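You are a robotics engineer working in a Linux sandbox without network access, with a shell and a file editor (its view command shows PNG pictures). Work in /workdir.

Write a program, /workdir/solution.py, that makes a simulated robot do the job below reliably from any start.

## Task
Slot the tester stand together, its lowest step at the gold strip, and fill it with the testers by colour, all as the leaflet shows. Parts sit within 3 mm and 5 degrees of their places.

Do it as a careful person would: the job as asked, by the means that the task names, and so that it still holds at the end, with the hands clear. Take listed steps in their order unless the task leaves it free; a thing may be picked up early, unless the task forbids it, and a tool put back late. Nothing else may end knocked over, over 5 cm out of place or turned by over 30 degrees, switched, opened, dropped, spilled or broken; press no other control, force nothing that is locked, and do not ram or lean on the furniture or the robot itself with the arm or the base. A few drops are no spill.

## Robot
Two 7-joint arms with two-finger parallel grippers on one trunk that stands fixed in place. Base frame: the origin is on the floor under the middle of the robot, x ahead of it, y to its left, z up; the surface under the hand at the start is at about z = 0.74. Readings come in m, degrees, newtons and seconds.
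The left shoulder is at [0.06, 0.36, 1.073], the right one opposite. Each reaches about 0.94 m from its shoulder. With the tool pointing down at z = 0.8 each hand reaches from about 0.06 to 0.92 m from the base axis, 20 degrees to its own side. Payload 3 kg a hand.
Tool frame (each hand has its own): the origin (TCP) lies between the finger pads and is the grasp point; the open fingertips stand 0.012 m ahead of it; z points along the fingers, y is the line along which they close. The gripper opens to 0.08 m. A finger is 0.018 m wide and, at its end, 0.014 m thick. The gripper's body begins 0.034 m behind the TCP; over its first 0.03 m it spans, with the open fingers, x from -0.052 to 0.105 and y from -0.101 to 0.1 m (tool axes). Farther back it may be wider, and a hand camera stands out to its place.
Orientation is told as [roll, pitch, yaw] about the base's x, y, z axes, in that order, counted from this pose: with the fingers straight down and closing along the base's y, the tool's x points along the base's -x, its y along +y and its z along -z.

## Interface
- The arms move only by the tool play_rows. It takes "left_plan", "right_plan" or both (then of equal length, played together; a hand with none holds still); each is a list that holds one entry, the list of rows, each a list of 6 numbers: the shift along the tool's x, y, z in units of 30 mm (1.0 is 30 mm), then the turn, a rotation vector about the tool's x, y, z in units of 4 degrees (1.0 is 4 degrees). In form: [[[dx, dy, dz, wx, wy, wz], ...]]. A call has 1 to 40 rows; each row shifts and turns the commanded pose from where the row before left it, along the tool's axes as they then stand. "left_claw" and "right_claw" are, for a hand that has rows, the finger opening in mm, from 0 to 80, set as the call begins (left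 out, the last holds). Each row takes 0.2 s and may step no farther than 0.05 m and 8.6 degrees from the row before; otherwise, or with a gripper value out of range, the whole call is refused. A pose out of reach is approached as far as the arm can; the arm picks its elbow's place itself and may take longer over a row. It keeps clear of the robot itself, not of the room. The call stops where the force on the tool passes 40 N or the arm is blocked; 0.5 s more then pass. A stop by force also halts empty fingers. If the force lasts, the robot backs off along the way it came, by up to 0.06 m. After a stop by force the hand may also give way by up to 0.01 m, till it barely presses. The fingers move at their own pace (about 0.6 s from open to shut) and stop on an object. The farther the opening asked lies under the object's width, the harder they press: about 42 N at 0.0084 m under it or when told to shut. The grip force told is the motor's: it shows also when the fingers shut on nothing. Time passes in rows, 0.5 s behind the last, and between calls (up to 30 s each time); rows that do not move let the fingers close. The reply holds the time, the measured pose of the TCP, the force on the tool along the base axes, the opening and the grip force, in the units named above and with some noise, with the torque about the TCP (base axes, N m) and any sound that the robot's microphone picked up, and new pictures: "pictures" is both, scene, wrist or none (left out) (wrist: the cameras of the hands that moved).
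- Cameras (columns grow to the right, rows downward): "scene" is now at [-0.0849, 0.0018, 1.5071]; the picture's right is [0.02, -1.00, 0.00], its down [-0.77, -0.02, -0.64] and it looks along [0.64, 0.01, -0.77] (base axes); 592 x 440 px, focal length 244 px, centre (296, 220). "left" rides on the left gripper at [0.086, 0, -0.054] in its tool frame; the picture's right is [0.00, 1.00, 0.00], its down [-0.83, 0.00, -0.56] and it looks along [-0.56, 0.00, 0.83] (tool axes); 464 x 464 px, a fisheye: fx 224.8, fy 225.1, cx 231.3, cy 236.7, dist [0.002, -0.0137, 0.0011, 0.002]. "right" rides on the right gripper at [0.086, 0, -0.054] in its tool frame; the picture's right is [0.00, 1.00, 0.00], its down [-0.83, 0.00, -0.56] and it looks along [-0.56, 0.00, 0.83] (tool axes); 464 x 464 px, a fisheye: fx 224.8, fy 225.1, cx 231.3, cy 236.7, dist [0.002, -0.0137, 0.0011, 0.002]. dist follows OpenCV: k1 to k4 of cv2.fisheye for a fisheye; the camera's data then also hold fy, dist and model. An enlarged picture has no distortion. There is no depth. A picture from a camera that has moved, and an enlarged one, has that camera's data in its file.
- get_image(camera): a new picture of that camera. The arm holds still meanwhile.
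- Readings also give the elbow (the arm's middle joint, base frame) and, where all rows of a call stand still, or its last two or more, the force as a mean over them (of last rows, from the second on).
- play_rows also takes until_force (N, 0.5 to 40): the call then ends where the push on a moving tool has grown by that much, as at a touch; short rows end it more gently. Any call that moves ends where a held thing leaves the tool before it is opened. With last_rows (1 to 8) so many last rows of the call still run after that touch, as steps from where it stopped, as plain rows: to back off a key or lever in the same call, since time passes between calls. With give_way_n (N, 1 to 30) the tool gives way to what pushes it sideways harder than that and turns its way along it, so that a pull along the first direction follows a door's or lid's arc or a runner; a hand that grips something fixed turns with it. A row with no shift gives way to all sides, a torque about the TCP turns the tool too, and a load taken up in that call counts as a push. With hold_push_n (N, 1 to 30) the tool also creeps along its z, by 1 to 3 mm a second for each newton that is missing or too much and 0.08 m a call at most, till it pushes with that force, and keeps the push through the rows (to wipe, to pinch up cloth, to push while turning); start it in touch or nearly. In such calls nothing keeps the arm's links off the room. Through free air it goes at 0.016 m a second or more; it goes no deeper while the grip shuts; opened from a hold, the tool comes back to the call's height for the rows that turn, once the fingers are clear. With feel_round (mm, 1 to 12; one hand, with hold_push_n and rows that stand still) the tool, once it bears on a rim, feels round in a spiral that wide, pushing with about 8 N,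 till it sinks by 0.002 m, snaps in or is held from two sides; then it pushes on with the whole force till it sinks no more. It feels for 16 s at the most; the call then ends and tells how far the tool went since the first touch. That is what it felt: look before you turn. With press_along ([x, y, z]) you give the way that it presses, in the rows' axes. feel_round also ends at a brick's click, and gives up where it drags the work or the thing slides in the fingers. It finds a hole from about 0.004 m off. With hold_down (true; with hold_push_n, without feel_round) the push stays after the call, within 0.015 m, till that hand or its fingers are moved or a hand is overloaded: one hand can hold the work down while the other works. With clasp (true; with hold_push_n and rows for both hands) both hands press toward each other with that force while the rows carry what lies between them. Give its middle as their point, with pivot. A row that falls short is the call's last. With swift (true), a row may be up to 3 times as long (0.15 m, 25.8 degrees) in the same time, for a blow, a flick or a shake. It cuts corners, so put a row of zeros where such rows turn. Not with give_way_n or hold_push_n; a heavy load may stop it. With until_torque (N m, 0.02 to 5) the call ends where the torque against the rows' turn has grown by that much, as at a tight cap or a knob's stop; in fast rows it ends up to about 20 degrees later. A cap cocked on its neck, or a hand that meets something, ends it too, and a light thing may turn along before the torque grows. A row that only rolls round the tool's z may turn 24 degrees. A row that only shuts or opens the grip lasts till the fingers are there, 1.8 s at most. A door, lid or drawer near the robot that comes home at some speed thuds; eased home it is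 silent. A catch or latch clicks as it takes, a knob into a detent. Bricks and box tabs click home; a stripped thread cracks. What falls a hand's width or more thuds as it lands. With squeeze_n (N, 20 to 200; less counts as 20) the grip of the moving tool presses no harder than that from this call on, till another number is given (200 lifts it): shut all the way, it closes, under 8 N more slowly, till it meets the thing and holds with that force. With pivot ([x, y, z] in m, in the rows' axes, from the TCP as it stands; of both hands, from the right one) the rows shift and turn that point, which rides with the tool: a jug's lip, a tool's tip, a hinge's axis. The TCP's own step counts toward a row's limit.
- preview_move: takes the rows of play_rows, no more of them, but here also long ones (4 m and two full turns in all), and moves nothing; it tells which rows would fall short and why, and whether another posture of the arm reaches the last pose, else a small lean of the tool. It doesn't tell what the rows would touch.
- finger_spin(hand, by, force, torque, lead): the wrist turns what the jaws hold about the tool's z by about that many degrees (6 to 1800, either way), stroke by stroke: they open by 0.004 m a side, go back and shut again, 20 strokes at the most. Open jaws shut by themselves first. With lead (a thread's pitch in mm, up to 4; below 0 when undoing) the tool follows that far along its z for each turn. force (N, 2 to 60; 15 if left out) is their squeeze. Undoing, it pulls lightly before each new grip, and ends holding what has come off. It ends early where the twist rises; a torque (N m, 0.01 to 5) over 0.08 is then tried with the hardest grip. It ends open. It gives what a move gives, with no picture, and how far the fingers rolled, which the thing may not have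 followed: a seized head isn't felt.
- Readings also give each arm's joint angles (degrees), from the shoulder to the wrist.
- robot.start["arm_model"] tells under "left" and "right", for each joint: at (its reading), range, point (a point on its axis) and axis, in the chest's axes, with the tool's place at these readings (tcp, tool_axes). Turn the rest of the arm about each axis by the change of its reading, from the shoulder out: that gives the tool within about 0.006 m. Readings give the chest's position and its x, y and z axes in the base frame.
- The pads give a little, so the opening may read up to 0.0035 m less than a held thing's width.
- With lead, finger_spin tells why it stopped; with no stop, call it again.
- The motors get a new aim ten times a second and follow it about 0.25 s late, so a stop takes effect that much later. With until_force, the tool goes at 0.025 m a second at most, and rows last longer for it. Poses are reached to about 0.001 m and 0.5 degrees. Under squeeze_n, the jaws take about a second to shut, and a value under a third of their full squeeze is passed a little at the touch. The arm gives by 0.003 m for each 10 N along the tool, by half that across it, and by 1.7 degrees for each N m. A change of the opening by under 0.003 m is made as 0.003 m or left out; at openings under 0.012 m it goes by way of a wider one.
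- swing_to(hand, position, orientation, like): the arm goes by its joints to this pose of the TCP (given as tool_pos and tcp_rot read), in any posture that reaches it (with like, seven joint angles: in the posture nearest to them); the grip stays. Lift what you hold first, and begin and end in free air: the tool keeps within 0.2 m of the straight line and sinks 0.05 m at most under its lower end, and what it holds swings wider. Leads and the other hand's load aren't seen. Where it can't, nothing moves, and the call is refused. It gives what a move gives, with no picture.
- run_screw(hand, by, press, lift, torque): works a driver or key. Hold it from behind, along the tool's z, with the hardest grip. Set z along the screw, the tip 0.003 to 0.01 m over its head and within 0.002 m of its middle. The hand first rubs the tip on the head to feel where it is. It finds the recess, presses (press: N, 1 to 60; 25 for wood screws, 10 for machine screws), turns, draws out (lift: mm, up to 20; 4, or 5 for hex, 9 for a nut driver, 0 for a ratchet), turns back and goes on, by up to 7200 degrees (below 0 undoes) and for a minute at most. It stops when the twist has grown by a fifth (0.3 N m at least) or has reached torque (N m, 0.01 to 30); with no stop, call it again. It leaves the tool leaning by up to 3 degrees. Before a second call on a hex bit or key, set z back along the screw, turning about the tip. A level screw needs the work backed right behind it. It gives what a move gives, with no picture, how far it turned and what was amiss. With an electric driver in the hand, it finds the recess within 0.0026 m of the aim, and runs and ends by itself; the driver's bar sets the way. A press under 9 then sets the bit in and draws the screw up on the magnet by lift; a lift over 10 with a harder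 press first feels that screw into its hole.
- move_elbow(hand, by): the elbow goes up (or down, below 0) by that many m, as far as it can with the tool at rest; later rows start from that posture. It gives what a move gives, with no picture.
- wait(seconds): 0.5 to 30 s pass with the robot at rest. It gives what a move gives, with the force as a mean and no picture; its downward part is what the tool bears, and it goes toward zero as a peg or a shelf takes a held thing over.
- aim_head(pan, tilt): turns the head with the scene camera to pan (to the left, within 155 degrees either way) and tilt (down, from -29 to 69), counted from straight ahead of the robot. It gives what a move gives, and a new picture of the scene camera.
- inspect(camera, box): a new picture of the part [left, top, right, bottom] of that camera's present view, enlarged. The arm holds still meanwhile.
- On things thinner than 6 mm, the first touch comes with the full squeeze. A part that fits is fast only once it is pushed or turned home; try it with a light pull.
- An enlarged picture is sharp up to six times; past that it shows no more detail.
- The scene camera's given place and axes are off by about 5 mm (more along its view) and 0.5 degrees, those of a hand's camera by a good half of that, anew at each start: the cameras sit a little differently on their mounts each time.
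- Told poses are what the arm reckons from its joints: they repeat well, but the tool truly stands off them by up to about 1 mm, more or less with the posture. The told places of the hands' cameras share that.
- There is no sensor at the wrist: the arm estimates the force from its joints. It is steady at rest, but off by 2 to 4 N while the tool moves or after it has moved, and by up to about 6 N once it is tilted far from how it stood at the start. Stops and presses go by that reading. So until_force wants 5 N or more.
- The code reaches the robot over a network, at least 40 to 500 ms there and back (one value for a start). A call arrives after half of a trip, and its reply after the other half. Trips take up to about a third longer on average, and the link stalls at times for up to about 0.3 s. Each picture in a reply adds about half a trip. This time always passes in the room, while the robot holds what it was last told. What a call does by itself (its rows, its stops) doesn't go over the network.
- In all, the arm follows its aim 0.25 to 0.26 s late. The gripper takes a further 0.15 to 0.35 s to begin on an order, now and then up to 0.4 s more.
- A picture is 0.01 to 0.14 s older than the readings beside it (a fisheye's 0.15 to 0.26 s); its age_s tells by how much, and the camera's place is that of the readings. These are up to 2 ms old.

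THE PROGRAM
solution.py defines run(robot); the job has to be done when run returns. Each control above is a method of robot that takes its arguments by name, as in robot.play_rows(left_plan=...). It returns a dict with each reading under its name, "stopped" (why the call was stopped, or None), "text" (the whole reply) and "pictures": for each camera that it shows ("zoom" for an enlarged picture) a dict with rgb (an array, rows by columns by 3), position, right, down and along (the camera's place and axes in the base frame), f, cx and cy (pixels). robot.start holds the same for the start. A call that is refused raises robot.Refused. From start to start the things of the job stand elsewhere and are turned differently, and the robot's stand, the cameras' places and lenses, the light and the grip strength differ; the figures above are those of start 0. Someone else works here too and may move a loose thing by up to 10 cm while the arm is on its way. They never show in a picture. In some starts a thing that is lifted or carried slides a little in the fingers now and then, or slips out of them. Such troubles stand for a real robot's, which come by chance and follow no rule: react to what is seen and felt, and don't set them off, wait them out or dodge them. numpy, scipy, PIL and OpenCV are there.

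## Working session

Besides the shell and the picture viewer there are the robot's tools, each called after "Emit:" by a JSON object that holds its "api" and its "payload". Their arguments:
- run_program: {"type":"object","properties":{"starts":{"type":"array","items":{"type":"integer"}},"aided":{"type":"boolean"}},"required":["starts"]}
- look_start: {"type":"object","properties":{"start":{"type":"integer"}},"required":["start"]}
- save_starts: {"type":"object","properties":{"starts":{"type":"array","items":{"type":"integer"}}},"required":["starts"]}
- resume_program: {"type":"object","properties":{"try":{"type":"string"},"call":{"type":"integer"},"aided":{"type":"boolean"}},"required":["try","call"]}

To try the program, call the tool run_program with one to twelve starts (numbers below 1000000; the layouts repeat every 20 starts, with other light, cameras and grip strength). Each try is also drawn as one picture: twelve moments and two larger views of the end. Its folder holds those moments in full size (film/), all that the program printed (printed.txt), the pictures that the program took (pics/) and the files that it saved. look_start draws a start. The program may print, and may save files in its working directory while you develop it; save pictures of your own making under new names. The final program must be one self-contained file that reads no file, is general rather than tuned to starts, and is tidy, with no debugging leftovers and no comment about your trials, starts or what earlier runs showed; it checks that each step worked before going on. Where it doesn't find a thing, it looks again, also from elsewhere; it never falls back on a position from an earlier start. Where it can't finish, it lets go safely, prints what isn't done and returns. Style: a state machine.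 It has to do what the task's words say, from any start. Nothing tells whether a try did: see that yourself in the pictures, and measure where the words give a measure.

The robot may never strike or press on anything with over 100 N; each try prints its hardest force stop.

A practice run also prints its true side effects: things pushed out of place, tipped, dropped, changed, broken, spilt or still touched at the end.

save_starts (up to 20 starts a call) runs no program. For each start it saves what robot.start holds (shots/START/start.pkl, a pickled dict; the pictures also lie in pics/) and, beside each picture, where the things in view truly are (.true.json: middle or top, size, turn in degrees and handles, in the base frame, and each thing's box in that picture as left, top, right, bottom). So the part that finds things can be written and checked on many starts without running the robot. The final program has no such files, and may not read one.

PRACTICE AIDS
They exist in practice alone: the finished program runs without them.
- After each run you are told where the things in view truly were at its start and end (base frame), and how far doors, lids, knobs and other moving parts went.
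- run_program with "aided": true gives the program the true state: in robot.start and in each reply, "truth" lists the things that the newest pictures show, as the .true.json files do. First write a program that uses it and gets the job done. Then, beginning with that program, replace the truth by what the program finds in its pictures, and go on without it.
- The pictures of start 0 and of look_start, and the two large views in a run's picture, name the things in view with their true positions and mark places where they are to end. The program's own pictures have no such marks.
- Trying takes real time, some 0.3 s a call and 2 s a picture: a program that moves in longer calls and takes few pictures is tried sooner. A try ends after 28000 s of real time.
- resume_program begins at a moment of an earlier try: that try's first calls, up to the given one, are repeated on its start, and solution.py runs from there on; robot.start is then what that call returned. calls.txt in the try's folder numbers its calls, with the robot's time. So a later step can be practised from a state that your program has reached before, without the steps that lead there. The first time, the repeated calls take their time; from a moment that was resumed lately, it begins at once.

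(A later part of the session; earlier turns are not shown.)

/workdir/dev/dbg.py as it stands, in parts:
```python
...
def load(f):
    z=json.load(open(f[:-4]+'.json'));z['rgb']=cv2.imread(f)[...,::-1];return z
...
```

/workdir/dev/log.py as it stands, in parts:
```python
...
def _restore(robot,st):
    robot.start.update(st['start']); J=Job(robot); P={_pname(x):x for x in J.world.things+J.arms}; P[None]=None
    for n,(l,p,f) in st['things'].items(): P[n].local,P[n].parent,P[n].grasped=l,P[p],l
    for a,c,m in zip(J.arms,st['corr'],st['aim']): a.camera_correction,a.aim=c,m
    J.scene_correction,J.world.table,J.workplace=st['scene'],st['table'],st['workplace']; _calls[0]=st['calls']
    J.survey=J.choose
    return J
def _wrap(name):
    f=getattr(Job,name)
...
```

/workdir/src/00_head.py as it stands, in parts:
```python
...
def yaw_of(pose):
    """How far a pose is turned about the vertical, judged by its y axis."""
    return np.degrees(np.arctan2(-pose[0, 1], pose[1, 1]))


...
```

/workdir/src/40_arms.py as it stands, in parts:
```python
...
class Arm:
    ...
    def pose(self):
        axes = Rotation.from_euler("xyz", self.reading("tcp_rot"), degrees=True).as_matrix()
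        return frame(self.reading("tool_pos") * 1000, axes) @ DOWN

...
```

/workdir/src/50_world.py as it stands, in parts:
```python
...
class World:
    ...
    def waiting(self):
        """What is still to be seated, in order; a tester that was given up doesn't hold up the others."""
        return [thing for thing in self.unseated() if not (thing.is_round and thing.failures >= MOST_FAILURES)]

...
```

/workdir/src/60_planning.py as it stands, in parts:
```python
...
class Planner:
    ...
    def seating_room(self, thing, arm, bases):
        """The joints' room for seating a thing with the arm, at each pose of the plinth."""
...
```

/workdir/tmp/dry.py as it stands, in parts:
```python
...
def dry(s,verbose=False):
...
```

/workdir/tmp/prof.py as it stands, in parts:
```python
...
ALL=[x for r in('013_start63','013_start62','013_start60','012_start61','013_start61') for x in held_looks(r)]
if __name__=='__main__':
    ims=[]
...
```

```bash
cd /workdir; grep -E "#(5[3-9]|6[0-2]) " runs/016_start84/log.txt | cut -c1-220; grep -E "#(25[7-9]|26[0-6]) " runs/016_start85/log.txt | cut -c1-220;  grep -E "#(2[4-9]|3[0-9]) " runs/016_start84/log.txt | cut -c1-200
```

```text
104.4 #53     play_ r 5  [ 628.1 -177.4  895.1] [ -0.2 -20.3   4. ] F [ 1.3  1.2 -0.2] gap 16.9  
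104.4 #53    LOOK right 53
104.4 #53       fit group17 pr 5.0 d [ 0.  -0.5  0.   0.   0.  -0.1] q 0.82 488
104.4 #53       fit CHEEK pr 1.5 d [-0.2  0.   0.8  0.  -0.2 -0. ] q 0.87 209
104.4 #53    SEATED right cheek True h 1.1
104.4 #53 STATE choose
104.4 #53 STATE take header sign right turn 0 grip [0] seating False
105.7 #54     play_ r 1  [ 628.3 -177.5  910.8] [ -0.1 -20.3   4. ] F [ 1.3  0.8 -1.4] gap 16.9  
108.2 #55     swing r 0  [ 573.2 -411.9  910.9] [  0.1 -20.1  -1.7] F [ 1.1 -0.4 -2.4] gap 16.9  
110.2 #56     play_ r 3 {'right_claw': 24.0} [ 572.8 -412.8  886.3] [  0.1 -20.1  -1.7] F [ 1.3  0.2 -0.7] gap 23.9  
110.2 #56    LOOK right 56
110.2 #56       fit group3 pr 5.0 d [ 1.3 -1.   0.   0.  -0.   0.1] q 0.84 605
110.2 #56       fit SPRAY pr 5.0 d [0. 0. 0. 0. 0. 0.] q 0.00 0
110.2 #56       fit DROPPER pr 5.0 d [0. 0. 0. 0. 0. 0.] q 0.00 0
111.5 #57     play_ r 2  [ 573.9 -414.4  879.9] [  0.1 -20.1  -1.7] F [-0.1  0.5  0.8] gap 23.9  
113.6 #58     play_ r 1 {'until_force': 10} [ 574.3 -414.3  844.1] [  0.1 -20.1  -1.7] F [1.5 1.1 0.8] gap 23.9  
114.9 #59     play_ r 1 {'right_claw': 0.0} [ 574.3 -413.9  844.2] [  0.2 -20.1  -1.6] F [0.9 1.7 0.4] gap 5.9  
116.2 #60     play_ r 3  [ 574.2 -413.9  868.8] [  0.1 -20.   -1.7] F [-0.1 -0.6 -0.1] gap 5.9  
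116.2 #60 STATE choose
116.2 #60 STATE hand_over
118.0 #61     play_ r 4  [ 574.2 -414.3 1005.4] [  0.1 -20.1  -1.7] F [-0.6  0.8  0.5] gap 0.0 STOP the held thing left the tool 
118.0 #61 STATE recover
118.0 #61 STATE choose
118.0 #61 STATE take cross brace right turn 0 grip [0] seating True
119.8 #62     swing r 0  [ 580.9 -364.8  859.8] [-0.1  0.  -1.5] F [ 0.2 -0.6  0. ] gap 0.0  
481.2 #257     swing l 0  [ 359.6  600.4 1129.7] [ 0.2 -0.2  0. ] F [ 0.   0.5 -1.6] gap 26.9  
484.3 #258     swing r 0  [ 576.4 -301.8 1021. ] [-11.1  -8.1   3.6] F [-0.1  1.4  1. ] gap 26.7  
486.6 #259     swing r 0  [379.2 138.8 860.2] [  0.  -19.9  14.8] F [ 2.   0.1 -1.4] gap 26.7  
488.0 #260     play_ r 3 {'right_claw': 31.5} [379.1 138.3 860.4] [  0.1 -19.9  14.8] F [ 1.5  0.1 -2. ] gap 31.5  
488.0 #260    LOOK right 260
488.0 #260       fit DROPPER pr 5.0 d [-0.5  2.4 -0.  -0.  -0.   0. ] q 0.90 184
488.0 #260       fit DROPPER pr 5.0 d [-1.4 -5.4 -0.  -0.   0.   0. ] q 0.66 62
488.0 #260       fit DROPPER pr 5 d [ 8.5 -7.4  0.  -0.   0.   0. ] q 0.66 62
488.0 #260       fit DROPPER pr 5 d [ 0.2 -2.2 -0.   0.  -0.   0. ] q 0.24 152
488.0 #260       fit DROPPER pr 5 d [ 1.9  3.6 -0.  -0.  -0.  -0. ] q 0.06 184
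488.0 #260    find blue dropper True [405.2 -55.6 740.    0. ] near
490.2 #261     play_ r 2  [379.1 141.6 845.3] [  0.  -19.9  14.8] F [ 0.7 -1.4  0.5] gap 31.5  
492.3 #262     play_ r 1 {'until_force': 10} [379.2 141.  810. ] [  0.1 -19.9  14.8] F [0.8 0.5 0.6] gap 31.5  
493.5 #263     play_ r 1 {'right_claw': 0.0} [379.1 141.  810.2] [  0.1 -19.9  14.9] F [0.9 0.5 0.8] gap 17.7  
494.8 #264     play_ r 3  [379.5 141.2 834.7] [  0.1 -19.9  14.9] F [ 0.9  1.  -2.5] gap 17.7  
494.8 #264 STATE put orange dropper right turn 15 grip [0] seating True
496.4 #265     play_ r 4  [379.3 140.9 980.2] [  0.1 -19.9  14.9] F [-0.9  0.4 -2.9] gap 0.0 STOP the held thing left the tool 
496.4 #265 STATE recover
496.4 #265 STATE choose
496.4 #265 STATE search
496.4 #265 STATE look_for 
498.8 #266     swing r 0  [ 555.8 -294.8 1071.4] [-9.2 -7.6  5.3] F [ 0.1  0.6 -0.8] gap 0.0  
 58.2 #24     play_ r 3 {'right_claw': 26.0} [ 654.7 -266.8  884.9] [  0.1 -20.   -1.7] F [0.5 0.6 0.7] gap 25.6  
 58.2 #24    LOOK right 24
 58.2 #24       fit group19 pr 5.0 d [1.2 1.3 0.  0.  0.  0. ] q 0.84 703
 59.5 #25     play_ r 2  [ 655.2 -265.3  871.9] [  0.1 -20.   -1.6] F [0.  1.9 0.2] gap 25.6  
 61.6 #26     play_ r 1 {'until_force': 10} [ 655.4 -265.3  836.1] [  0.1 -20.   -1.7] F [1.4 1.1 0.1] gap 25.6  
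 62.9 #27     play_ r 1 {'right_claw': 0.0} [ 655.4 -265.2  836.2] [  0.1 -20.   -1.6] F [1.5 1.1 0.2] gap 8.9  
 64.2 #28     play_ r 3  [ 655.7 -265.4  861.3] [  0.1 -20.   -1.7] F [ 0.9  0.2 -0.3] gap 8.5  
 64.2 #28 STATE put left cheek right turn 0 grip [0] seating True
 65.4 #29     play_ r 2  [ 656.  -265.5  910.8] [  0.1 -19.9  -1.7] F [-0.5  0.4 -2. ] gap 8.4  
 67.1 #30     swing r 0  [615.2  38.4 910.2] [  0.1 -19.7   3.4] F [ 0.9 -0.8 -1. ] gap 8.4  
 68.1 #31     play_ r 2  [615.   38.6 911. ] [  0.2 -19.8   3.4] F [ 0.9 -1.4 -0.1] gap 8.4  
 68.1 #31    LOOK right 31
 68.1 #31       fit CHEEK pr 1.2 d [-1.5  0.6  0.8  0.6 -0.7  0.3] q 0.30 132
 68.1 #31       fit CHEEK pr 5 d [-4.7  0.3  9.7  0.4 -9.4 -0.2] q 0.44 167
 68.1 #31       fit CHEEK pr 10 d [-6.7 -0.  19.8  0.1 -5.3 -0.1] q 0.46 171
 68.1 #31    SLID left cheek [-4.7  0.3  9.7  0.4 -9.4 -0.2]
 68.1 #31       fit group1 pr 5.0 d [-0.3 -1.2 -0.   0.   0.  -0. ] q 0.98 227
 68.1 #31       fit group1 pr 1.2 d [ 0.   0.2 -0.2  0.   0.  -0. ] q 0.98 228
 70.3 #32     play_ r 6  [607.1  39.3 884.9] [  0.8 -11.2   3.6] F [-2.7 -0.4 11.2] gap 8.4  
 70.3 #32    LOOK right 32
 70.3 #32       fit CHEEK pr 1.2 d [0.9 0.2 0.5 0.5 0.1 0.3] q 0.44 170
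 70.3 #32       fit CHEEK pr 5 d [ 8.5  0.1  2.7  0.2 -1.2  0.3] q 0.47 168
 70.3 #32       fit CHEEK pr 10 d [12.7 -0.   9.1  0.   8.5  0.5] q 0.91 173
 70.3 #32    SLID left cheek [12.7 -0.   9.1  0.   8.5  0.5]
 70.3 #32       fit group1 pr 5.0 d [ 0.1  0.2 -0.   0.  -0.  -0. ] q 0.97 348
 70.3 #32       fit group1 pr 1.2 d [ 0.  0. -0.  0. -0.  0.] q 0.97 348
 72.0 #33     play_ r 3  [613.2  36.7 884.3] [  0.  -22.4   3.8] F [-0.5  0.5 -2.7] gap 8.4  
 73.9 #34     play_ r 4 {'until_force': 9} [616.   39.5 864.7] [  0.8 -19.3   4. ] F [-0.2  0.6  4.5] gap 8.4  
 75.0 #35     play_ r 2  [616.   39.5 864.7] [  0.8 -19.3   4. ] F [-0.3  0.6  4.6] gap 8.4  
 75.0 #35    LOOK right 35
 75.0 #35       fit CHEEK pr 1.2 d [-0.1 -0.1  0.1  0.6 -0.  -0.1] q 0.87 172
 75.0 #35    SLIDE left cheek r True end-home [-0.6  0.9  1. ] miss 1.3 fails 0
 77.3 #36     play_ r 1 {'right_claw': 17.0} [616.   39.4 864.7] [  0.7 -19.3   4. ] F [ 0.9  1.2 -0.6] gap 17.4  
 77.3 #36 STATE check
 79.0 #37     play_ r 5  [617.1  38.9 915.7] [  0.7 -19.3   4. ] F [ 0.5 -0.5  0.7] gap 17.4  
 79.0 #37    LOOK right 37
 79.0 #37       fit group9 pr 5.0 d [ 0.1  0.1 -0.  -0.   0.  -0. ] q 0.88 467
 79.0 #37       fit CHEEK pr 1.5 d [ 0.1  0.   0.6  0.  -0.3  0.1] q 0.82 223
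 79.0 #37    SEATED left cheek True h 1.1
 79.0 #37 STATE choose
 79.0 #37 STATE take right cheek right turn 0 grip [0] seating True
 80.3 #38     play_ r 1  [616.7  38.8 934.9] [  0.7 -19.3   4. ] F [-0.1  2.2  0.7] gap 17.4  
 82.9 #39     swing r 0  [ 653.9 -314.4  934.9] [  0.  -20.1  -1.7] F [ 0.1  1.1 -0.3] gap 17.4  
```

View /workdir/runs/016_start84/film.png

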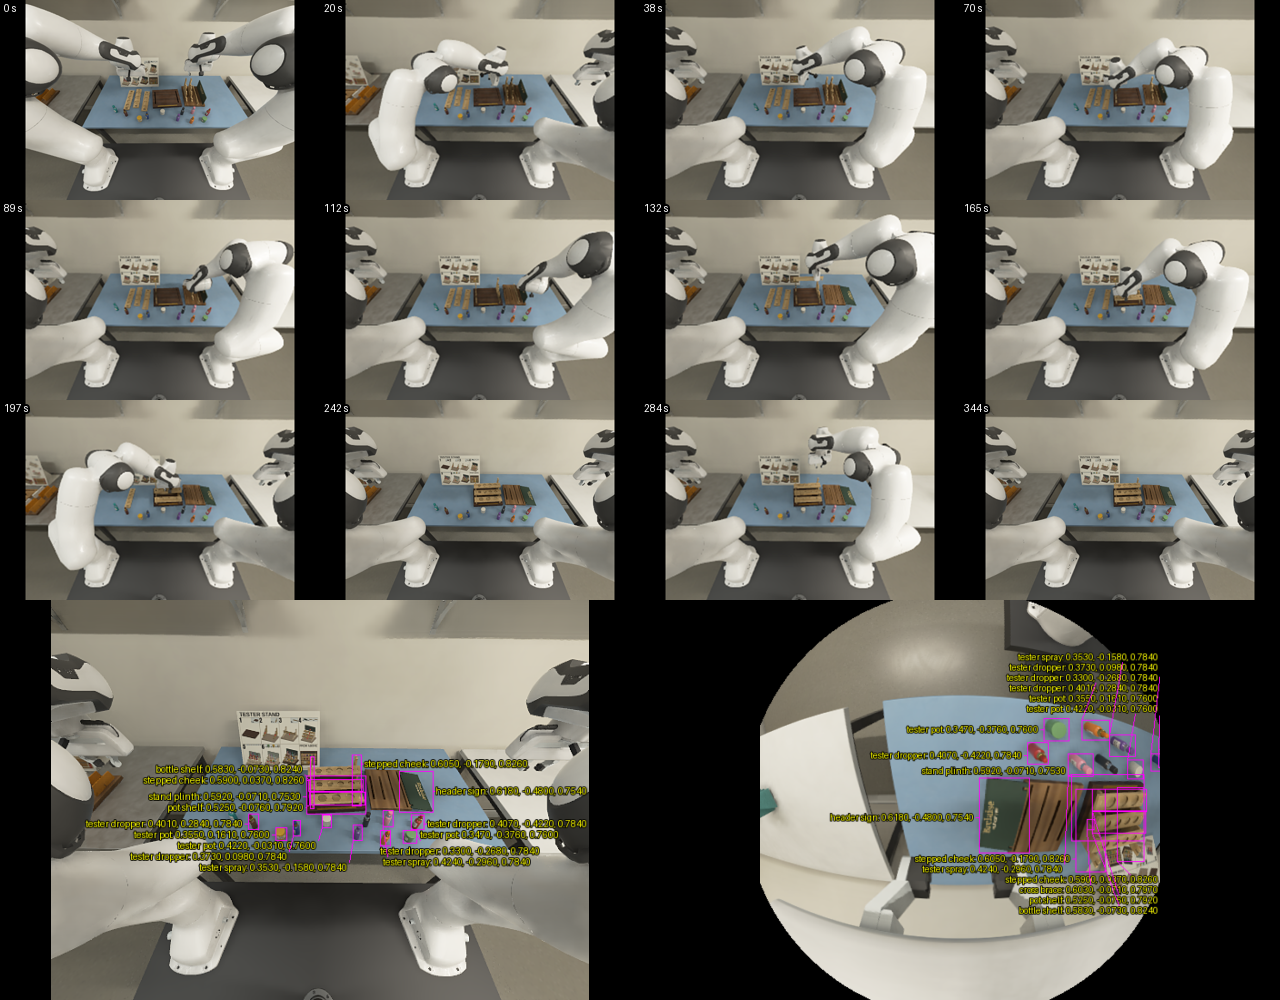

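```bash
cd /workdir; grep -E "#(3[6-9]|4[0-9]|5[0-9]|6[0-9]) " runs/016_start81/log.txt | grep -v "fit " | cut -c1-165 | head -50; echo;  grep -E "#(25[3-9]|260) " runs/016_start81/log.txt | grep -v "fit " | cut -c1-165
```

```text
 82.0 #36     play_ l 3 {'left_claw': 0.0} [722.1 111.7 887.9] [  0.1  -0.1 -91.7] F [ 0.4 -0.3 -0.4] gap 0.0  
 82.0 #36    LOOK left 36
 83.8 #37     play_ l 5  [723.  113.7 788.4] [  0.   -0.1 -92.2] F [ 0.1  0.6 -0.1] gap 0.0  
 85.2 #38     play_ l 1 {'until_force': 8} [722.6 114.7 778.4] [  0.    0.  -92.2] F [0.7 0.1 0.6] gap 0.0 STOP the force on the tool changed by as much as was asked
 86.5 #39     play_ l 3  [722.6 114.7 778.3] [  0.1   0.  -92.2] F [-4.2  1.9 10.2] gap 0.0  
 87.7 #40     play_ l 3  [722.6 114.7 778.3] [  0.1   0.  -92.2] F [-7.7  3.4 17.6] gap 0.0  
 89.0 #41     play_ l 3  [722.4 114.7 778.4] [  0.8  -0.1 -92.2] F [14.   4.7 14.8] gap 0.0  
 90.2 #42     play_ l 3  [722.4 114.7 778.4] [  0.8  -0.1 -92.2] F [11.6  5.6 18.6] gap 0.0  
 91.5 #43     play_ l 3  [713.2 108.2 778.3] [  0.7  -0.2 -92.3] F [ 6.2  1.1 22.9] gap 0.0  
 92.7 #44     play_ l 3  [711.  108.1 778.4] [  1.3  -0.2 -92.1] F [19.4  3.3 20.1] gap 0.0  
 93.9 #45     play_ l 3  [701.1 104.1 778.4] [  1.   -0.2 -92.3] F [12.   2.6 24.5] gap 0.0  
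 95.3 #46     play_ l 3  [698.3 104.5 778.6] [  1.1  -0.1 -92.3] F [-2.7  1.6  2.8] gap 6.8 STOP the force on the tool passed its limit at 40 N (the readings are fro
 95.3 #46 STATE recover
 95.3 #46 STATE choose
 95.3 #46 STATE draw_plinth
 96.5 #47     play_ l 1  [697.9 104.3 802.2] [  1.3  -0.2 -92.3] F [ 1.1  0.9 -0.7] gap 0.0  stops so far: 1, the hardest at 40 N
 97.7 #48     swing l 0  [722.8 114.5 887.4] [  0.3  -0.2 -92.2] F [ 0.1 -0.6  0.2] gap 0.0  stops so far: 1, the hardest at 40 N
 99.0 #49     play_ l 3 {'left_claw': 0.0} [722.9 114.4 887.4] [  0.3  -0.2 -92.3] F [ 0.3 -0.6  0.2] gap 0.0  stops so far: 1, the hardest at 40 N
 99.0 #49    LOOK left 49
 99.0 #49    find plinth True [697.9 101.5 766.  -92.3] near
 99.0 #49 STATE choose
 99.0 #49 STATE draw_plinth
102.7 #50     swing l 0  [697.7 101.4 888.1] [  0.1  -0.2 -92.3] F [ 0.9  0.4 -0.1] gap 0.0  stops so far: 1, the hardest at 40 N
103.9 #51     play_ l 3 {'left_claw': 0.0} [698.1 101.6 887.8] [ -0.1  -0.2 -92.3] F [1.  0.5 0.2] gap 0.0  stops so far: 1, the hardest at 40 N
103.9 #51    LOOK left 51
105.8 #52     play_ l 5  [698.5 101.3 788.1] [ -0.1  -0.2 -92.3] F [ 0.7 -0.2  1. ] gap 0.0  stops so far: 1, the hardest at 40 N
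107.1 #53     play_ l 1 {'until_force': 8} [697.8 101.2 778.2] [ -0.1  -0.1 -92.3] F [ 0.3 -0.8  0.9] gap 0.0 STOP the force on the tool passed its limit at 40 N (th
108.4 #54     play_ l 3  [698.  101.1 778.1] [  0.    0.  -92.2] F [-3.9  1.1  9.7] gap 0.0  stops so far: 2, the hardest at 40 N
109.6 #55     play_ l 3  [698.  101.1 778.1] [  0.    0.  -92.2] F [-7.7  2.8 17.6] gap 0.0  stops so far: 2, the hardest at 40 N
110.8 #56     play_ l 3  [697.1 101.1 778.2] [  0.8  -0.3 -92.2] F [13.1 -0.9 15. ] gap 0.0  stops so far: 2, the hardest at 40 N
112.1 #57     play_ l 3  [697.2 101.1 778.2] [  0.8  -0.3 -92.2] F [11.9 -0.1 20. ] gap 0.0  stops so far: 2, the hardest at 40 N
113.3 #58     play_ l 3  [692.2 101.6 778.6] [  1.2  -0.3 -92.3] F [19.4 -1.7 18.6] gap 0.0  stops so far: 2, the hardest at 40 N
114.5 #59     play_ l 3  [683.1  99.9 778.4] [  1.   -0.4 -92.3] F [14.1 -1.4 23.7] gap 0.0  stops so far: 2, the hardest at 40 N
115.8 #60     play_ l 3  [673.7  99.9 778.1] [  0.9  -0.4 -92.3] F [ 9.5 -1.5 26.1] gap 0.0  stops so far: 2, the hardest at 40 N
117.0 #61     play_ l 3  [668.7 101.  778.5] [  1.2  -0.4 -92.2] F [18.9 -3.4 21.7] gap 0.0  stops so far: 2, the hardest at 40 N
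118.2 #62     play_ l 3  [658.9 101.7 778.3] [  1.   -0.4 -92.3] F [12.4 -1.4 24.3] gap 0.0  stops so far: 2, the hardest at 40 N
120.2 #63     play_ l 7  [659.1 102.1 798.3] [  0.9  -0.4 -92.2] F [-0.1 -0.2 -1.5] gap 0.0  stops so far: 2, the hardest at 40 N
121.8 #64     play_ l 5  [658.5 102.2 898.2] [  0.9  -0.4 -92.2] F [ 0.5 -0.2  0. ] gap 0.0  stops so far: 2, the hardest at 40 N
121.8 #64    LOOK left 64
121.8 #64 STATE choose
121.8 #64 STATE take left cheek left turn 0 grip [0] seating True
123.9 #65     play_ l 1  [658.4 102.3 909.1] [  0.9  -0.5 -92.2] F [ 0.5  0.  -0.3] gap 0.0  stops so far: 2, the hardest at 40 N
127.8 #66     swing l 0  [ 730.  -124.7  909.3] [  0.  -19.8  16. ] F [-0.4  0.7 -0.8] gap 0.0  stops so far: 2, the hardest at 40 N
129.0 #67     play_ l 3 {'left_claw': 26.0} [ 729.9 -125.   884.8] [  0.  -19.8  15.9] F [ 0.6  0.3 -0.1] gap 26.0  stops so far: 2, the hardest at 40 N
129.0 #67    LOOK left 67
130.3 #68     play_ l 2  [ 729.5 -122.3  872.8] [  0.  -19.9  16. ] F [0.7 0.9 0.5] gap 26.0  stops so far: 2, the hardest at 40 N
132.4 #69     play_ l 1 {'until_force': 10} [ 729.4 -121.8  835.5] [  0.  -19.9  15.9] F [0.5 0.9 1.1] gap 26.0  stops so far: 2, the hardest at 40 N

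458.4 #253     play_ l 1 {'until_force': 9} [713.5  74.8 923.7] [ -0.2 -19.5   9.5] F [ 0.1 -0.2  6.7] gap 18.3  stops so far: 2, the hardest at 40 N
458.4 #253    SLIDE teal spray l True end-home [0.  0.3 0.8] miss 0.8 fails 0
460.1 #254     play_ l 1 {'left_claw': 26.5} [713.7  74.8 923.8] [ -0.2 -19.3   9.5] F [ 1.3 -0.7  2. ] gap 26.3  stops so far: 2, the hardest at 40 N
460.1 #254 STATE check
461.7 #255     play_ l 5  [713.2  74.7 975.3] [ -0.2 -19.3   9.5] F [ 0.  -1.6  1.1] gap 26.3  stops so far: 2, the hardest at 40 N
461.7 #255    LOOK left 255
461.7 #255    SEATED teal spray True h 0.9
461.7 #255 STATE choose
461.7 #255 STATE take black spray right turn 15 grip [0] seating True
465.1 #256     swing l 0  [ 359.8  600.2 1130.5] [ 0.  -0.2  0. ] F [ 2.  -0.8 -0.1] gap 26.3  stops so far: 2, the hardest at 40 N
467.7 #257     swing r 0  [ 615.4 -157.1 1054.9] [-8.5 -5.6  5.3] F [1.  1.5 0. ] gap 13.8  stops so far: 2, the hardest at 40 N
467.7 #258    REFUSED swing_to it found no way there; nothing moved
467.7 #258 STATE recover
467.7 #258 STATE choose
467.7 #258 STATE take black spray right turn 15 grip [0] seating True
467.7 #259    REFUSED swing_to it found no way there; nothing moved
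467.7 #259 STATE recover
467.7 #259 STATE choose
467.7 #259 STATE take black spray right turn 15 grip [0] seating True
467.7 #260    REFUSED swing_to it found no way there; nothing moved
467.7 #260 STATE recover
467.7 #260 STATE choose
467.7 #260 STATE take black spray right turn 15 grip [0] seating True
```

```bash
cd /workdir; grep -E "#(5[3-9]|6[0-2]|7[4-9]|8[0-2]|9[5-9]|10[0-9]|11[0-2]) " runs/016_start89/log.txt | cut -c1-165 | grep -vE "fit (SPRAY|DROP|POT)" | head -75
```

```text
113.5 #53     play_ l 3  [779.4  90.6 778.8] [   0.     0.1 -179.9] F [-4.8  4.2 11.8] gap 0.0  
114.8 #54     play_ l 3  [779.4  90.5 778.8] [   0.     0.1 -179.8] F [-9.8  6.1 18.7] gap 0.0  
116.0 #55     play_ l 3  [777.   91.6 779.2] [  0.2   0.8 180. ] F [ 9.9 -3.1 13.4] gap 0.0  
117.2 #56     play_ l 3  [776.7  91.8 779.1] [   0.2    0.7 -179.9] F [ 5.8 -0.7 19.2] gap 0.0  
118.4 #57     play_ l 3  [772.6  93.6 779. ] [  0.3   1.2 179.9] F [13.5 -5.8 19.2] gap 0.0  
119.6 #58     play_ l 3  [765.6  97.  779.1] [  0.3   1.3 179.9] F [14.9 -5.5 20.6] gap 0.0  
120.8 #59     play_ l 3  [757.6 101.9 779. ] [   0.3    1.  -180. ] F [ 9.5 -2.9 22.9] gap 0.0  
121.9 #60     play_ l 3  [756.1 102.7 779.1] [  0.3   1.3 179.9] F [-0.1  1.2  0.5] gap 8.5 STOP the force on the tool passed its limit at 40 N (the readings are fro
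121.9 #60 STATE recover
121.9 #60 STATE choose
121.9 #60 STATE draw_plinth
123.1 #61     play_ l 1  [755.7 103.1 803.9] [  0.3   1.3 180. ] F [1.1 2.4 0.1] gap 0.0  stops so far: 1, the hardest at 40 N
124.3 #62     swing l 0  [778.9  90.  887.5] [   0.1   -0.1 -179.7] F [-0.5  0.1 -0.8] gap 0.0  stops so far: 1, the hardest at 40 N
139.6 #74     play_ l 3  [737.3 112.4 779. ] [   0.5    1.4 -179.9] F [17.8 -5.1 23.8] gap 0.0  stops so far: 1, the hardest at 40 N
140.8 #75     play_ l 3  [726.8 116.9 778.8] [   0.3    0.9 -179.9] F [ 4.7  0.1 28.6] gap 0.0  stops so far: 1, the hardest at 40 N
142.0 #76     play_ l 3  [719.7 121.1 778.9] [   0.3    0.8 -179.8] F [ 4.8 -1.6 23.7] gap 0.0  stops so far: 1, the hardest at 40 N
143.2 #77     play_ l 3  [716.1 123.4 779. ] [   0.4    1.4 -179.9] F [16.5 -6.1 23.2] gap 0.0  stops so far: 1, the hardest at 40 N
144.4 #78     play_ l 3  [708.5 127.2 779. ] [   0.5    1.3 -179.8] F [15.3 -4.6 22.3] gap 0.0  stops so far: 1, the hardest at 40 N
145.7 #79     play_ l 3  [702.4 130.2 779. ] [   0.4    1.5 -179.9] F [19.2 -6.7 23.2] gap 0.0  stops so far: 1, the hardest at 40 N
146.8 #80     play_ l 3  [699.3 131.6 779. ] [   0.4    1.6 -179.9] F [19.2 -5.6 26. ] gap 0.0  stops so far: 1, the hardest at 40 N
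149.1 #81     play_ l 8  [698.4 132.4 798.5] [  0.3   1.5 180. ] F [ 0.2  1.4 -0.1] gap 0.0  stops so far: 1, the hardest at 40 N
150.7 #82     play_ l 5  [698.8 132.8 898.8] [   0.3    1.5 -180. ] F [-1.1  1.4 -0.6] gap 0.0  stops so far: 1, the hardest at 40 N
150.7 #82    LOOK left 82
150.7 #82       fit group1 pr 5.0 d [ 2.8  7.2 -0.  -0.  -0.   0.1] q 0.34 549
150.7 #82       fit PLINTH pr 5 d [-2.6 -1.1 -0.   0.   0.   0.4] q 0.90 484
150.7 #82       fit PLINTH pr 5 d [7.1 2.7 0.  0.  0.  0.4] q 0.57 389
150.7 #82       fit PLINTH pr 5 d [-2.6 -1.6  0.   0.  -0.   0.4] q 0.42 330
150.7 #82    find plinth True [ 757.   115.6  766.  -179.6] near
150.7 #82 STATE choose
150.7 #82 STATE draw_plinth
170.5 #95     play_ l 3  [719.1 115.4 779.1] [   0.1    1.3 -179.6] F [16.9  2.7 21.5] gap 0.0  stops so far: 1, the hardest at 40 N
172.5 #96     play_ l 7  [718.3 115.6 798. ] [   0.1    1.  -179.3] F [0.7 1.9 0.8] gap 0.0  stops so far: 1, the hardest at 40 N
174.1 #97     play_ l 5  [718.8 116.1 898.9] [   0.1    1.  -179.2] F [-0.2  0.  -1.2] gap 0.0  stops so far: 1, the hardest at 40 N
174.1 #97    LOOK left 97
174.1 #97       fit group1 pr 5.0 d [-5.8  0.1 -0.   0.   0.   0. ] q 0.53 529
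174.1 #97 STATE choose
174.1 #97 STATE take left cheek left turn 0 grip [1] seating True
176.2 #98     play_ l 1  [719.1 115.9 908.3] [   0.1    1.  -179.3] F [-0.3  0.7 -0.7] gap 0.0  stops so far: 1, the hardest at 40 N
182.1 #99     swing l 0  [741.5 -72.8 909.2] [  0.  -29.9   4.4] F [-0.3  0.7 -2.3] gap 0.0  stops so far: 1, the hardest at 40 N
183.3 #100     play_ l 3 {'left_claw': 26.0} [741.1 -72.8 885.1] [  0.  -30.    4.3] F [ 1.   0.5 -3. ] gap 26.0  stops so far: 1, the hardest at 40 N
183.3 #100    LOOK left 100
183.3 #100       fit group19 pr 5.0 d [-1.5 -1.3  0.  -0.  -0.  -0.5] q 0.57 610
183.3 #100       fit group1 pr 5.0 d [-0.7 -1.9  0.  -0.  -0.  -0.1] q 0.53 335
184.8 #101     play_ l 2  [741.  -74.3 872.9] [  0.  -30.    3.9] F [0.5 0.9 0.5] gap 26.0  stops so far: 1, the hardest at 40 N
186.9 #102     play_ l 1 {'until_force': 10} [740.9 -74.1 835.6] [  0.  -29.9   3.9] F [0.6 1.7 0.9] gap 26.0  stops so far: 1, the hardest at 40 N
188.1 #103     play_ l 1 {'left_claw': 0.0} [741.  -74.  835.9] [  0.1 -30.    3.9] F [0.4 1.8 1.1] gap 8.8  stops so far: 1, the hardest at 40 N
189.3 #104     play_ l 3  [740.5 -73.8 861. ] [  0.  -29.9   3.9] F [ 0.7  1.  -0.8] gap 8.8  stops so far: 1, the hardest at 40 N
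189.3 #104 STATE put left cheek left turn 0 grip [1] seating True
190.6 #105     play_ l 2  [740.6 -74.1 935.9] [  0.  -29.9   3.9] F [ 0.4  2.5 -1.2] gap 8.8  stops so far: 1, the hardest at 40 N
194.9 #106     swing l 0  [833.3  89.  936.6] [  0.1 -30.  -89.4] F [ 1.9  2.  -0.9] gap 8.8  stops so far: 1, the hardest at 40 N
195.9 #107     play_ l 2  [833.2  89.  936.2] [  0.1 -30.  -89.9] F [ 0.6  2.  -1.2] gap 8.8  stops so far: 1, the hardest at 40 N
195.9 #107    LOOK left 107
195.9 #107       fit CHEEK pr 1.2 d [-0.1  0.2 -0.4 -0.  -0.1  0.2] q 0.85 116
195.9 #107       fit group1 pr 5.0 d [ 1.   0.2 -0.  -0.   0.   0.2] q 0.65 192
195.9 #107       fit group1 pr 1.2 d [-0.   0.4 -0.4 -0.   0.  -0. ] q 0.66 192
198.0 #108     play_ l 6  [832.1  88.4 869.1] [  0.1 -30.  -89.4] F [ 1.2  0.3 -0.5] gap 8.8  stops so far: 1, the hardest at 40 N
198.0 #108    LOOK left 108
198.0 #108       fit CHEEK pr 1.2 d [-0.4  0.5 -0.8  0.1 -0.   0.1] q 0.86 110
198.0 #108       fit group1 pr 5.0 d [ 0.1  0.1  0.   0.   0.  -0.2] q 0.66 169
198.0 #108       fit group1 pr 1.2 d [ 0. -0.  0.  0.  0. -0.] q 0.66 169
199.2 #109     play_ l 2  [832.4  90.7 868.5] [  0.  -33.8 -89.4] F [2.2 1.2 0.6] gap 8.8  stops so far: 1, the hardest at 40 N
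201.1 #110     play_ l 4 {'until_force': 9} [832.1  90.5 856.3] [  0.4 -30.9 -89.8] F [2.5 0.2 1.8] gap 8.8 STOP the force on the tool changed by as much as was aske
202.1 #111     play_ l 2  [831.9  90.7 856.9] [  0.4 -30.2 -89.7] F [1.8 1.3 2.4] gap 8.8  stops so far: 1, the hardest at 40 N
202.1 #111    LOOK left 111
202.1 #111       fit CHEEK pr 1.2 d [-0.3  0.7 -1.2  0.1  1.   0.1] q 0.82 111
202.1 #111       fit CHEEK pr 5 d [-0.3  0.7 -1.   0.1  1.2  0.1] q 0.83 109
202.1 #111       fit CHEEK pr 10 d [-0.3  0.7 -1.   0.1  1.2  0.1] q 0.83 109
202.1 #111    SLIDE left cheek l False end-home [ 0.1  2.5 15.8] miss 18.0 fails 0
203.7 #112     play_ l 4  [831.9  89.5 890.9] [  0.  -29.9 -89.4] F [ 2.5  1.9 -1. ] gap 8.8  stops so far: 1, the hardest at 40 N
203.7 #112 STATE failed left cheek
203.7 #112 STATE choose
203.7 #112 STATE put left cheek left turn 0 grip [0] seating True
```

```bash
cd /workdir; cat tmp/dry.py | head -50; for s in $(seq 0 19); do python3 - <<E
import json
T=json.load(open('shots/$s/pics/000_scene.true.json'))['things']
print($s,[round(x*1000) for x in T[0]['centre'][:2]],T[0]['yaw'],'cheek1',[round(x*1000) for x in T[1]['centre'][:2]],T[1]['yaw'])
E
done
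```

```text
# plan-level dry run on the 20 layouts
exec(open('/workdir/dev/dbg.py').read())
import time
np.set_printoptions(precision=0,suppress=True,linewidth=200)
class R:
    class Refused(Exception): pass
def dry(s,verbose=False):
    r=R(); r.start=pickle.load(open(f'/workdir/shots/{s}/start.pkl','rb'))
    J=Job(r); W=J.world; T=truth(s)
    W.plinth.set(T['plinth']); W.plinth.local[2,3]=766
    rk=T['cheek1']@shift(y=-75); rk[2,3]=760; W.rack.set(rk)
    for part,(_,slot) in zip([*W.cheeks,W.brace,W.sign],RACK_SLOTS): part.parent,part.local=W.rack,slot
    sc=[View(r.start['pictures']['scene'])]
    W.table=table_outline(sc)
    W.shelves[0].set(T['pshelf']); W.shelves[1].set(T['bshelf'])
    for t in W.testers:
        n=t.name.split()[0]
        if n in T: t.set(shift(*T[n][:3,3]))
    W.find(W.leaflet,sc)
    for t in W.missing():
        if not W.find(t,sc):
            if t.is_round:
                for y in (-480,480,-540,540,-400,400):
                    if clearance(np.array([[450.,y,770]]),W.solids())>45: t.set(shift(450,y,740)); break
            elif t is not W.leaflet: t.set(shift(y=-82 if T['bshelf'][1,3]<T['pshelf'][1,3] else 82)@T['bshelf'])
    if verbose: print([(t.name,t.pose[:2,3],round(yaw_of(t.pose))) for t in W.shelves+[W.leaflet] if t.local is not None])
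    t0=time.time(); J.workplace=J.planner.workplace(); out=['%d plinth %s %.0f'%(s,W.plinth.pose[:2,3],yaw_of(W.plinth.pose)),'table x0 %.0f'%W.table[:,0,0].min(),'wp %s %.1fs'%(None if J.workplace is None else J.workplace[:2,3],time.time()-t0)]
    held={}
    for k in range(60):
        st=J.choose(); n=st.__name__; p=J.plan
        if n in('take','put'):
            if p.goal is None: p.thing.parent=p.arm; p.thing.local=inverse(p.grip.tool); p.arm.link.reply=dict(p.arm.link.reply,**{p.arm.side+'_tool_pos':[.36,.6*(1 if p.arm.side=='left' else -1),1.13]}); out.append('hold'+p.arm.side[0])
            elif p.seating: p.thing.parent,p.thing.local=W.plinth,p.goal; gi=[i for i,g in enumerate(p.thing.grips) if g is p.grip][0]; out.append(p.thing.name[:3]+p.arm.side[0].upper()+(str(gi) if gi else ''))
            else: p.thing.set(p.goal); out.append('ASIDE(%s%s%s)'%(p.thing.name[:3],p.arm.side[0].upper(),p.goal[:2,3]))
        elif n=='hand_over':
            a=J.other(W.sign.parent); W.sign.parent=a; a.link.reply=dict(a.link.reply,**{a.side+'_tool_pos':[.36,.6*(1 if a.side=='left' else -1),1.13]}); out.append('HO')
        elif n=='draw_plinth':
            d=J.planner.plan_drag(J.workplace,J.arms); out.append('DRAG(%s)'%(d and (d[0].side,d[1][:2,3]),)); W.plinth.set(J.workplace); J.workplace=None
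        elif n=='choose': out.append('?')
        else: out.append(n+str([t.name for t in W.waiting()][:1])); break
    print(' '.join(out),'%.0fs'%(time.time()-t0),flush=True)
for s in map(int,sys.argv[1:]): dry(s)
0 [588, -25] -7.0 cheek1 [635, -192] 0.0
1 [722, 112] -92.0 cheek1 [706, -130] 16.0
2 [591, 16] -101.0 cheek1 [590, -181] 2.0
3 [606, 54] 82.0 cheek1 [585, -135] 0.0
4 [592, -71] -86.0 cheek1 [632, -265] -1.0
5 [597, 9] -97.0 cheek1 [617, -207] 3.0
6 [676, -70] -176.0 cheek1 [596, -249] 5.0
7 [738, 64] -105.0 cheek1 [807, -163] -4.0
8 [613, -32] -84.0 cheek1 [596, -229] -1.0
9 [808, 91] -180.0 cheek1 [716, -75] 4.0
10 [689, -13] 91.0 cheek1 [580, -213] 12.0
11 [571, 74] -91.0 cheek1 [568, -104] -1.0
12 [711, -55] -94.0 cheek1 [730, -243] -2.0
13 [710, -75] -81.0 cheek1 [722, -320] -6.0
14 [649, -38] -92.0 cheek1 [650, -238] 6.0
15 [504, -80] 2.0 cheek1 [505, -282] -17.0
16 [768, 37] -180.0 cheek1 [704, -121] -2.0
17 [503, -39] -94.0 cheek1 [602, -226] -1.0
18 [611, 53] -91.0 cheek1 [599, -161] 5.0
19 [615, -19] -174.0 cheek1 [666, -229] -14.0
```

```bash
cd /workdir; cat > tmp/rooms.py <<'E'
exec(open('/workdir/tmp/dry.py').read().split("    t0=time.time()")[0].replace("def dry(s,verbose=False):","def setup(s,verbose=False):")+"    return J\n")
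if __name__=='__main__':
  for s in map(int,sys.argv[1:]):
    J=setup(s); W=J.world
    print(s,W.plinth.pose[:2,3],'%.0f'%yaw_of(W.plinth.pose),' '.join('%s:%s'%(t.name[:3],'/'.join('%d'%J.planner.seating_room(t,a,[W.plinth.pose])[0] for a in J.arms)) for t in W.waiting() if max(J.planner.seating_room(t,a,[W.plinth.pose])[0] for a in J.arms)<14))
E
python3 tmp/rooms.py 1 6 7 9 10 12 13 16 19 3; python3 - <<'E'
import pickle
s=pickle.load(open('/workdir/shots/1/start.pkl','rb'))
import numpy as np; np.set_printoptions(precision=3,suppress=True)
for k,v in s['arm_model']['left'].items(): print(k,np.array(v).tolist())
E
```

```text
1 [722. 112.] -92 hea:-99/-99
6 [676. -70.] -176 lef:5/7 pin:-99/8
7 [738.  64.] -105 lef:-99/-99 hea:-99/-99
9 [808.  91.] -180 lef:-99/-99 pin:-99/-99 pur:-99/-99 bro:-99/-99 red:0/-99 whi:-99/-99
10 [689. -13.] 91 red:-99/9 ora:-99/-99 whi:-99/-99 yel:-99/-99 gre:-99/-99
12 [711. -55.] -94 top:9/-99
13 [710. -75.] -81 hea:-99/-99
16 [768.  37.] -180 lef:-99/-99 pin:-99/-99 pur:-99/-99 bro:-99/-99
19 [615. -19.] -174 
3 [606.  54.] 82 
at [-0.77, -17.58, 4.35, 139.74, 1.54, 57.82, 2.53]
range [[-164.0, 164.0], [-99.0, 99.0], [-164.0, 164.0], [6.0, 174.0], [-164.0, 164.0], [-33.0, 179.0], [-209.0, 119.0]]
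point [[0.06, 0.36, 0.0], [0.06, 0.36, 0.0], [-0.0354, 0.3587, 0.3012], [0.0431, 0.3535, 0.3261], [0.4115, 0.3349, 0.1913], [0.4115, 0.3349, 0.1913], [0.4994, 0.331, 0.0842]]
axis [[0.0, 0.0, -1.0], [-0.0135, 0.9999, 0.0], [0.302, 0.0041, -0.9533], [0.0589, 0.998, 0.0229], [-0.8454, 0.0376, 0.5328], [0.0445, 0.999, 0.0001], [0.0003, -0.0001, 1.0]]
slides [False, False, False, False, False, False, False]
tcp [0.4993, 0.331, -0.0158]
tool_axes [[-1.0, 0.0005, 0.0003], [0.0005, 1.0, 0.0001], [-0.0003, 0.0001, -1.0]]
```

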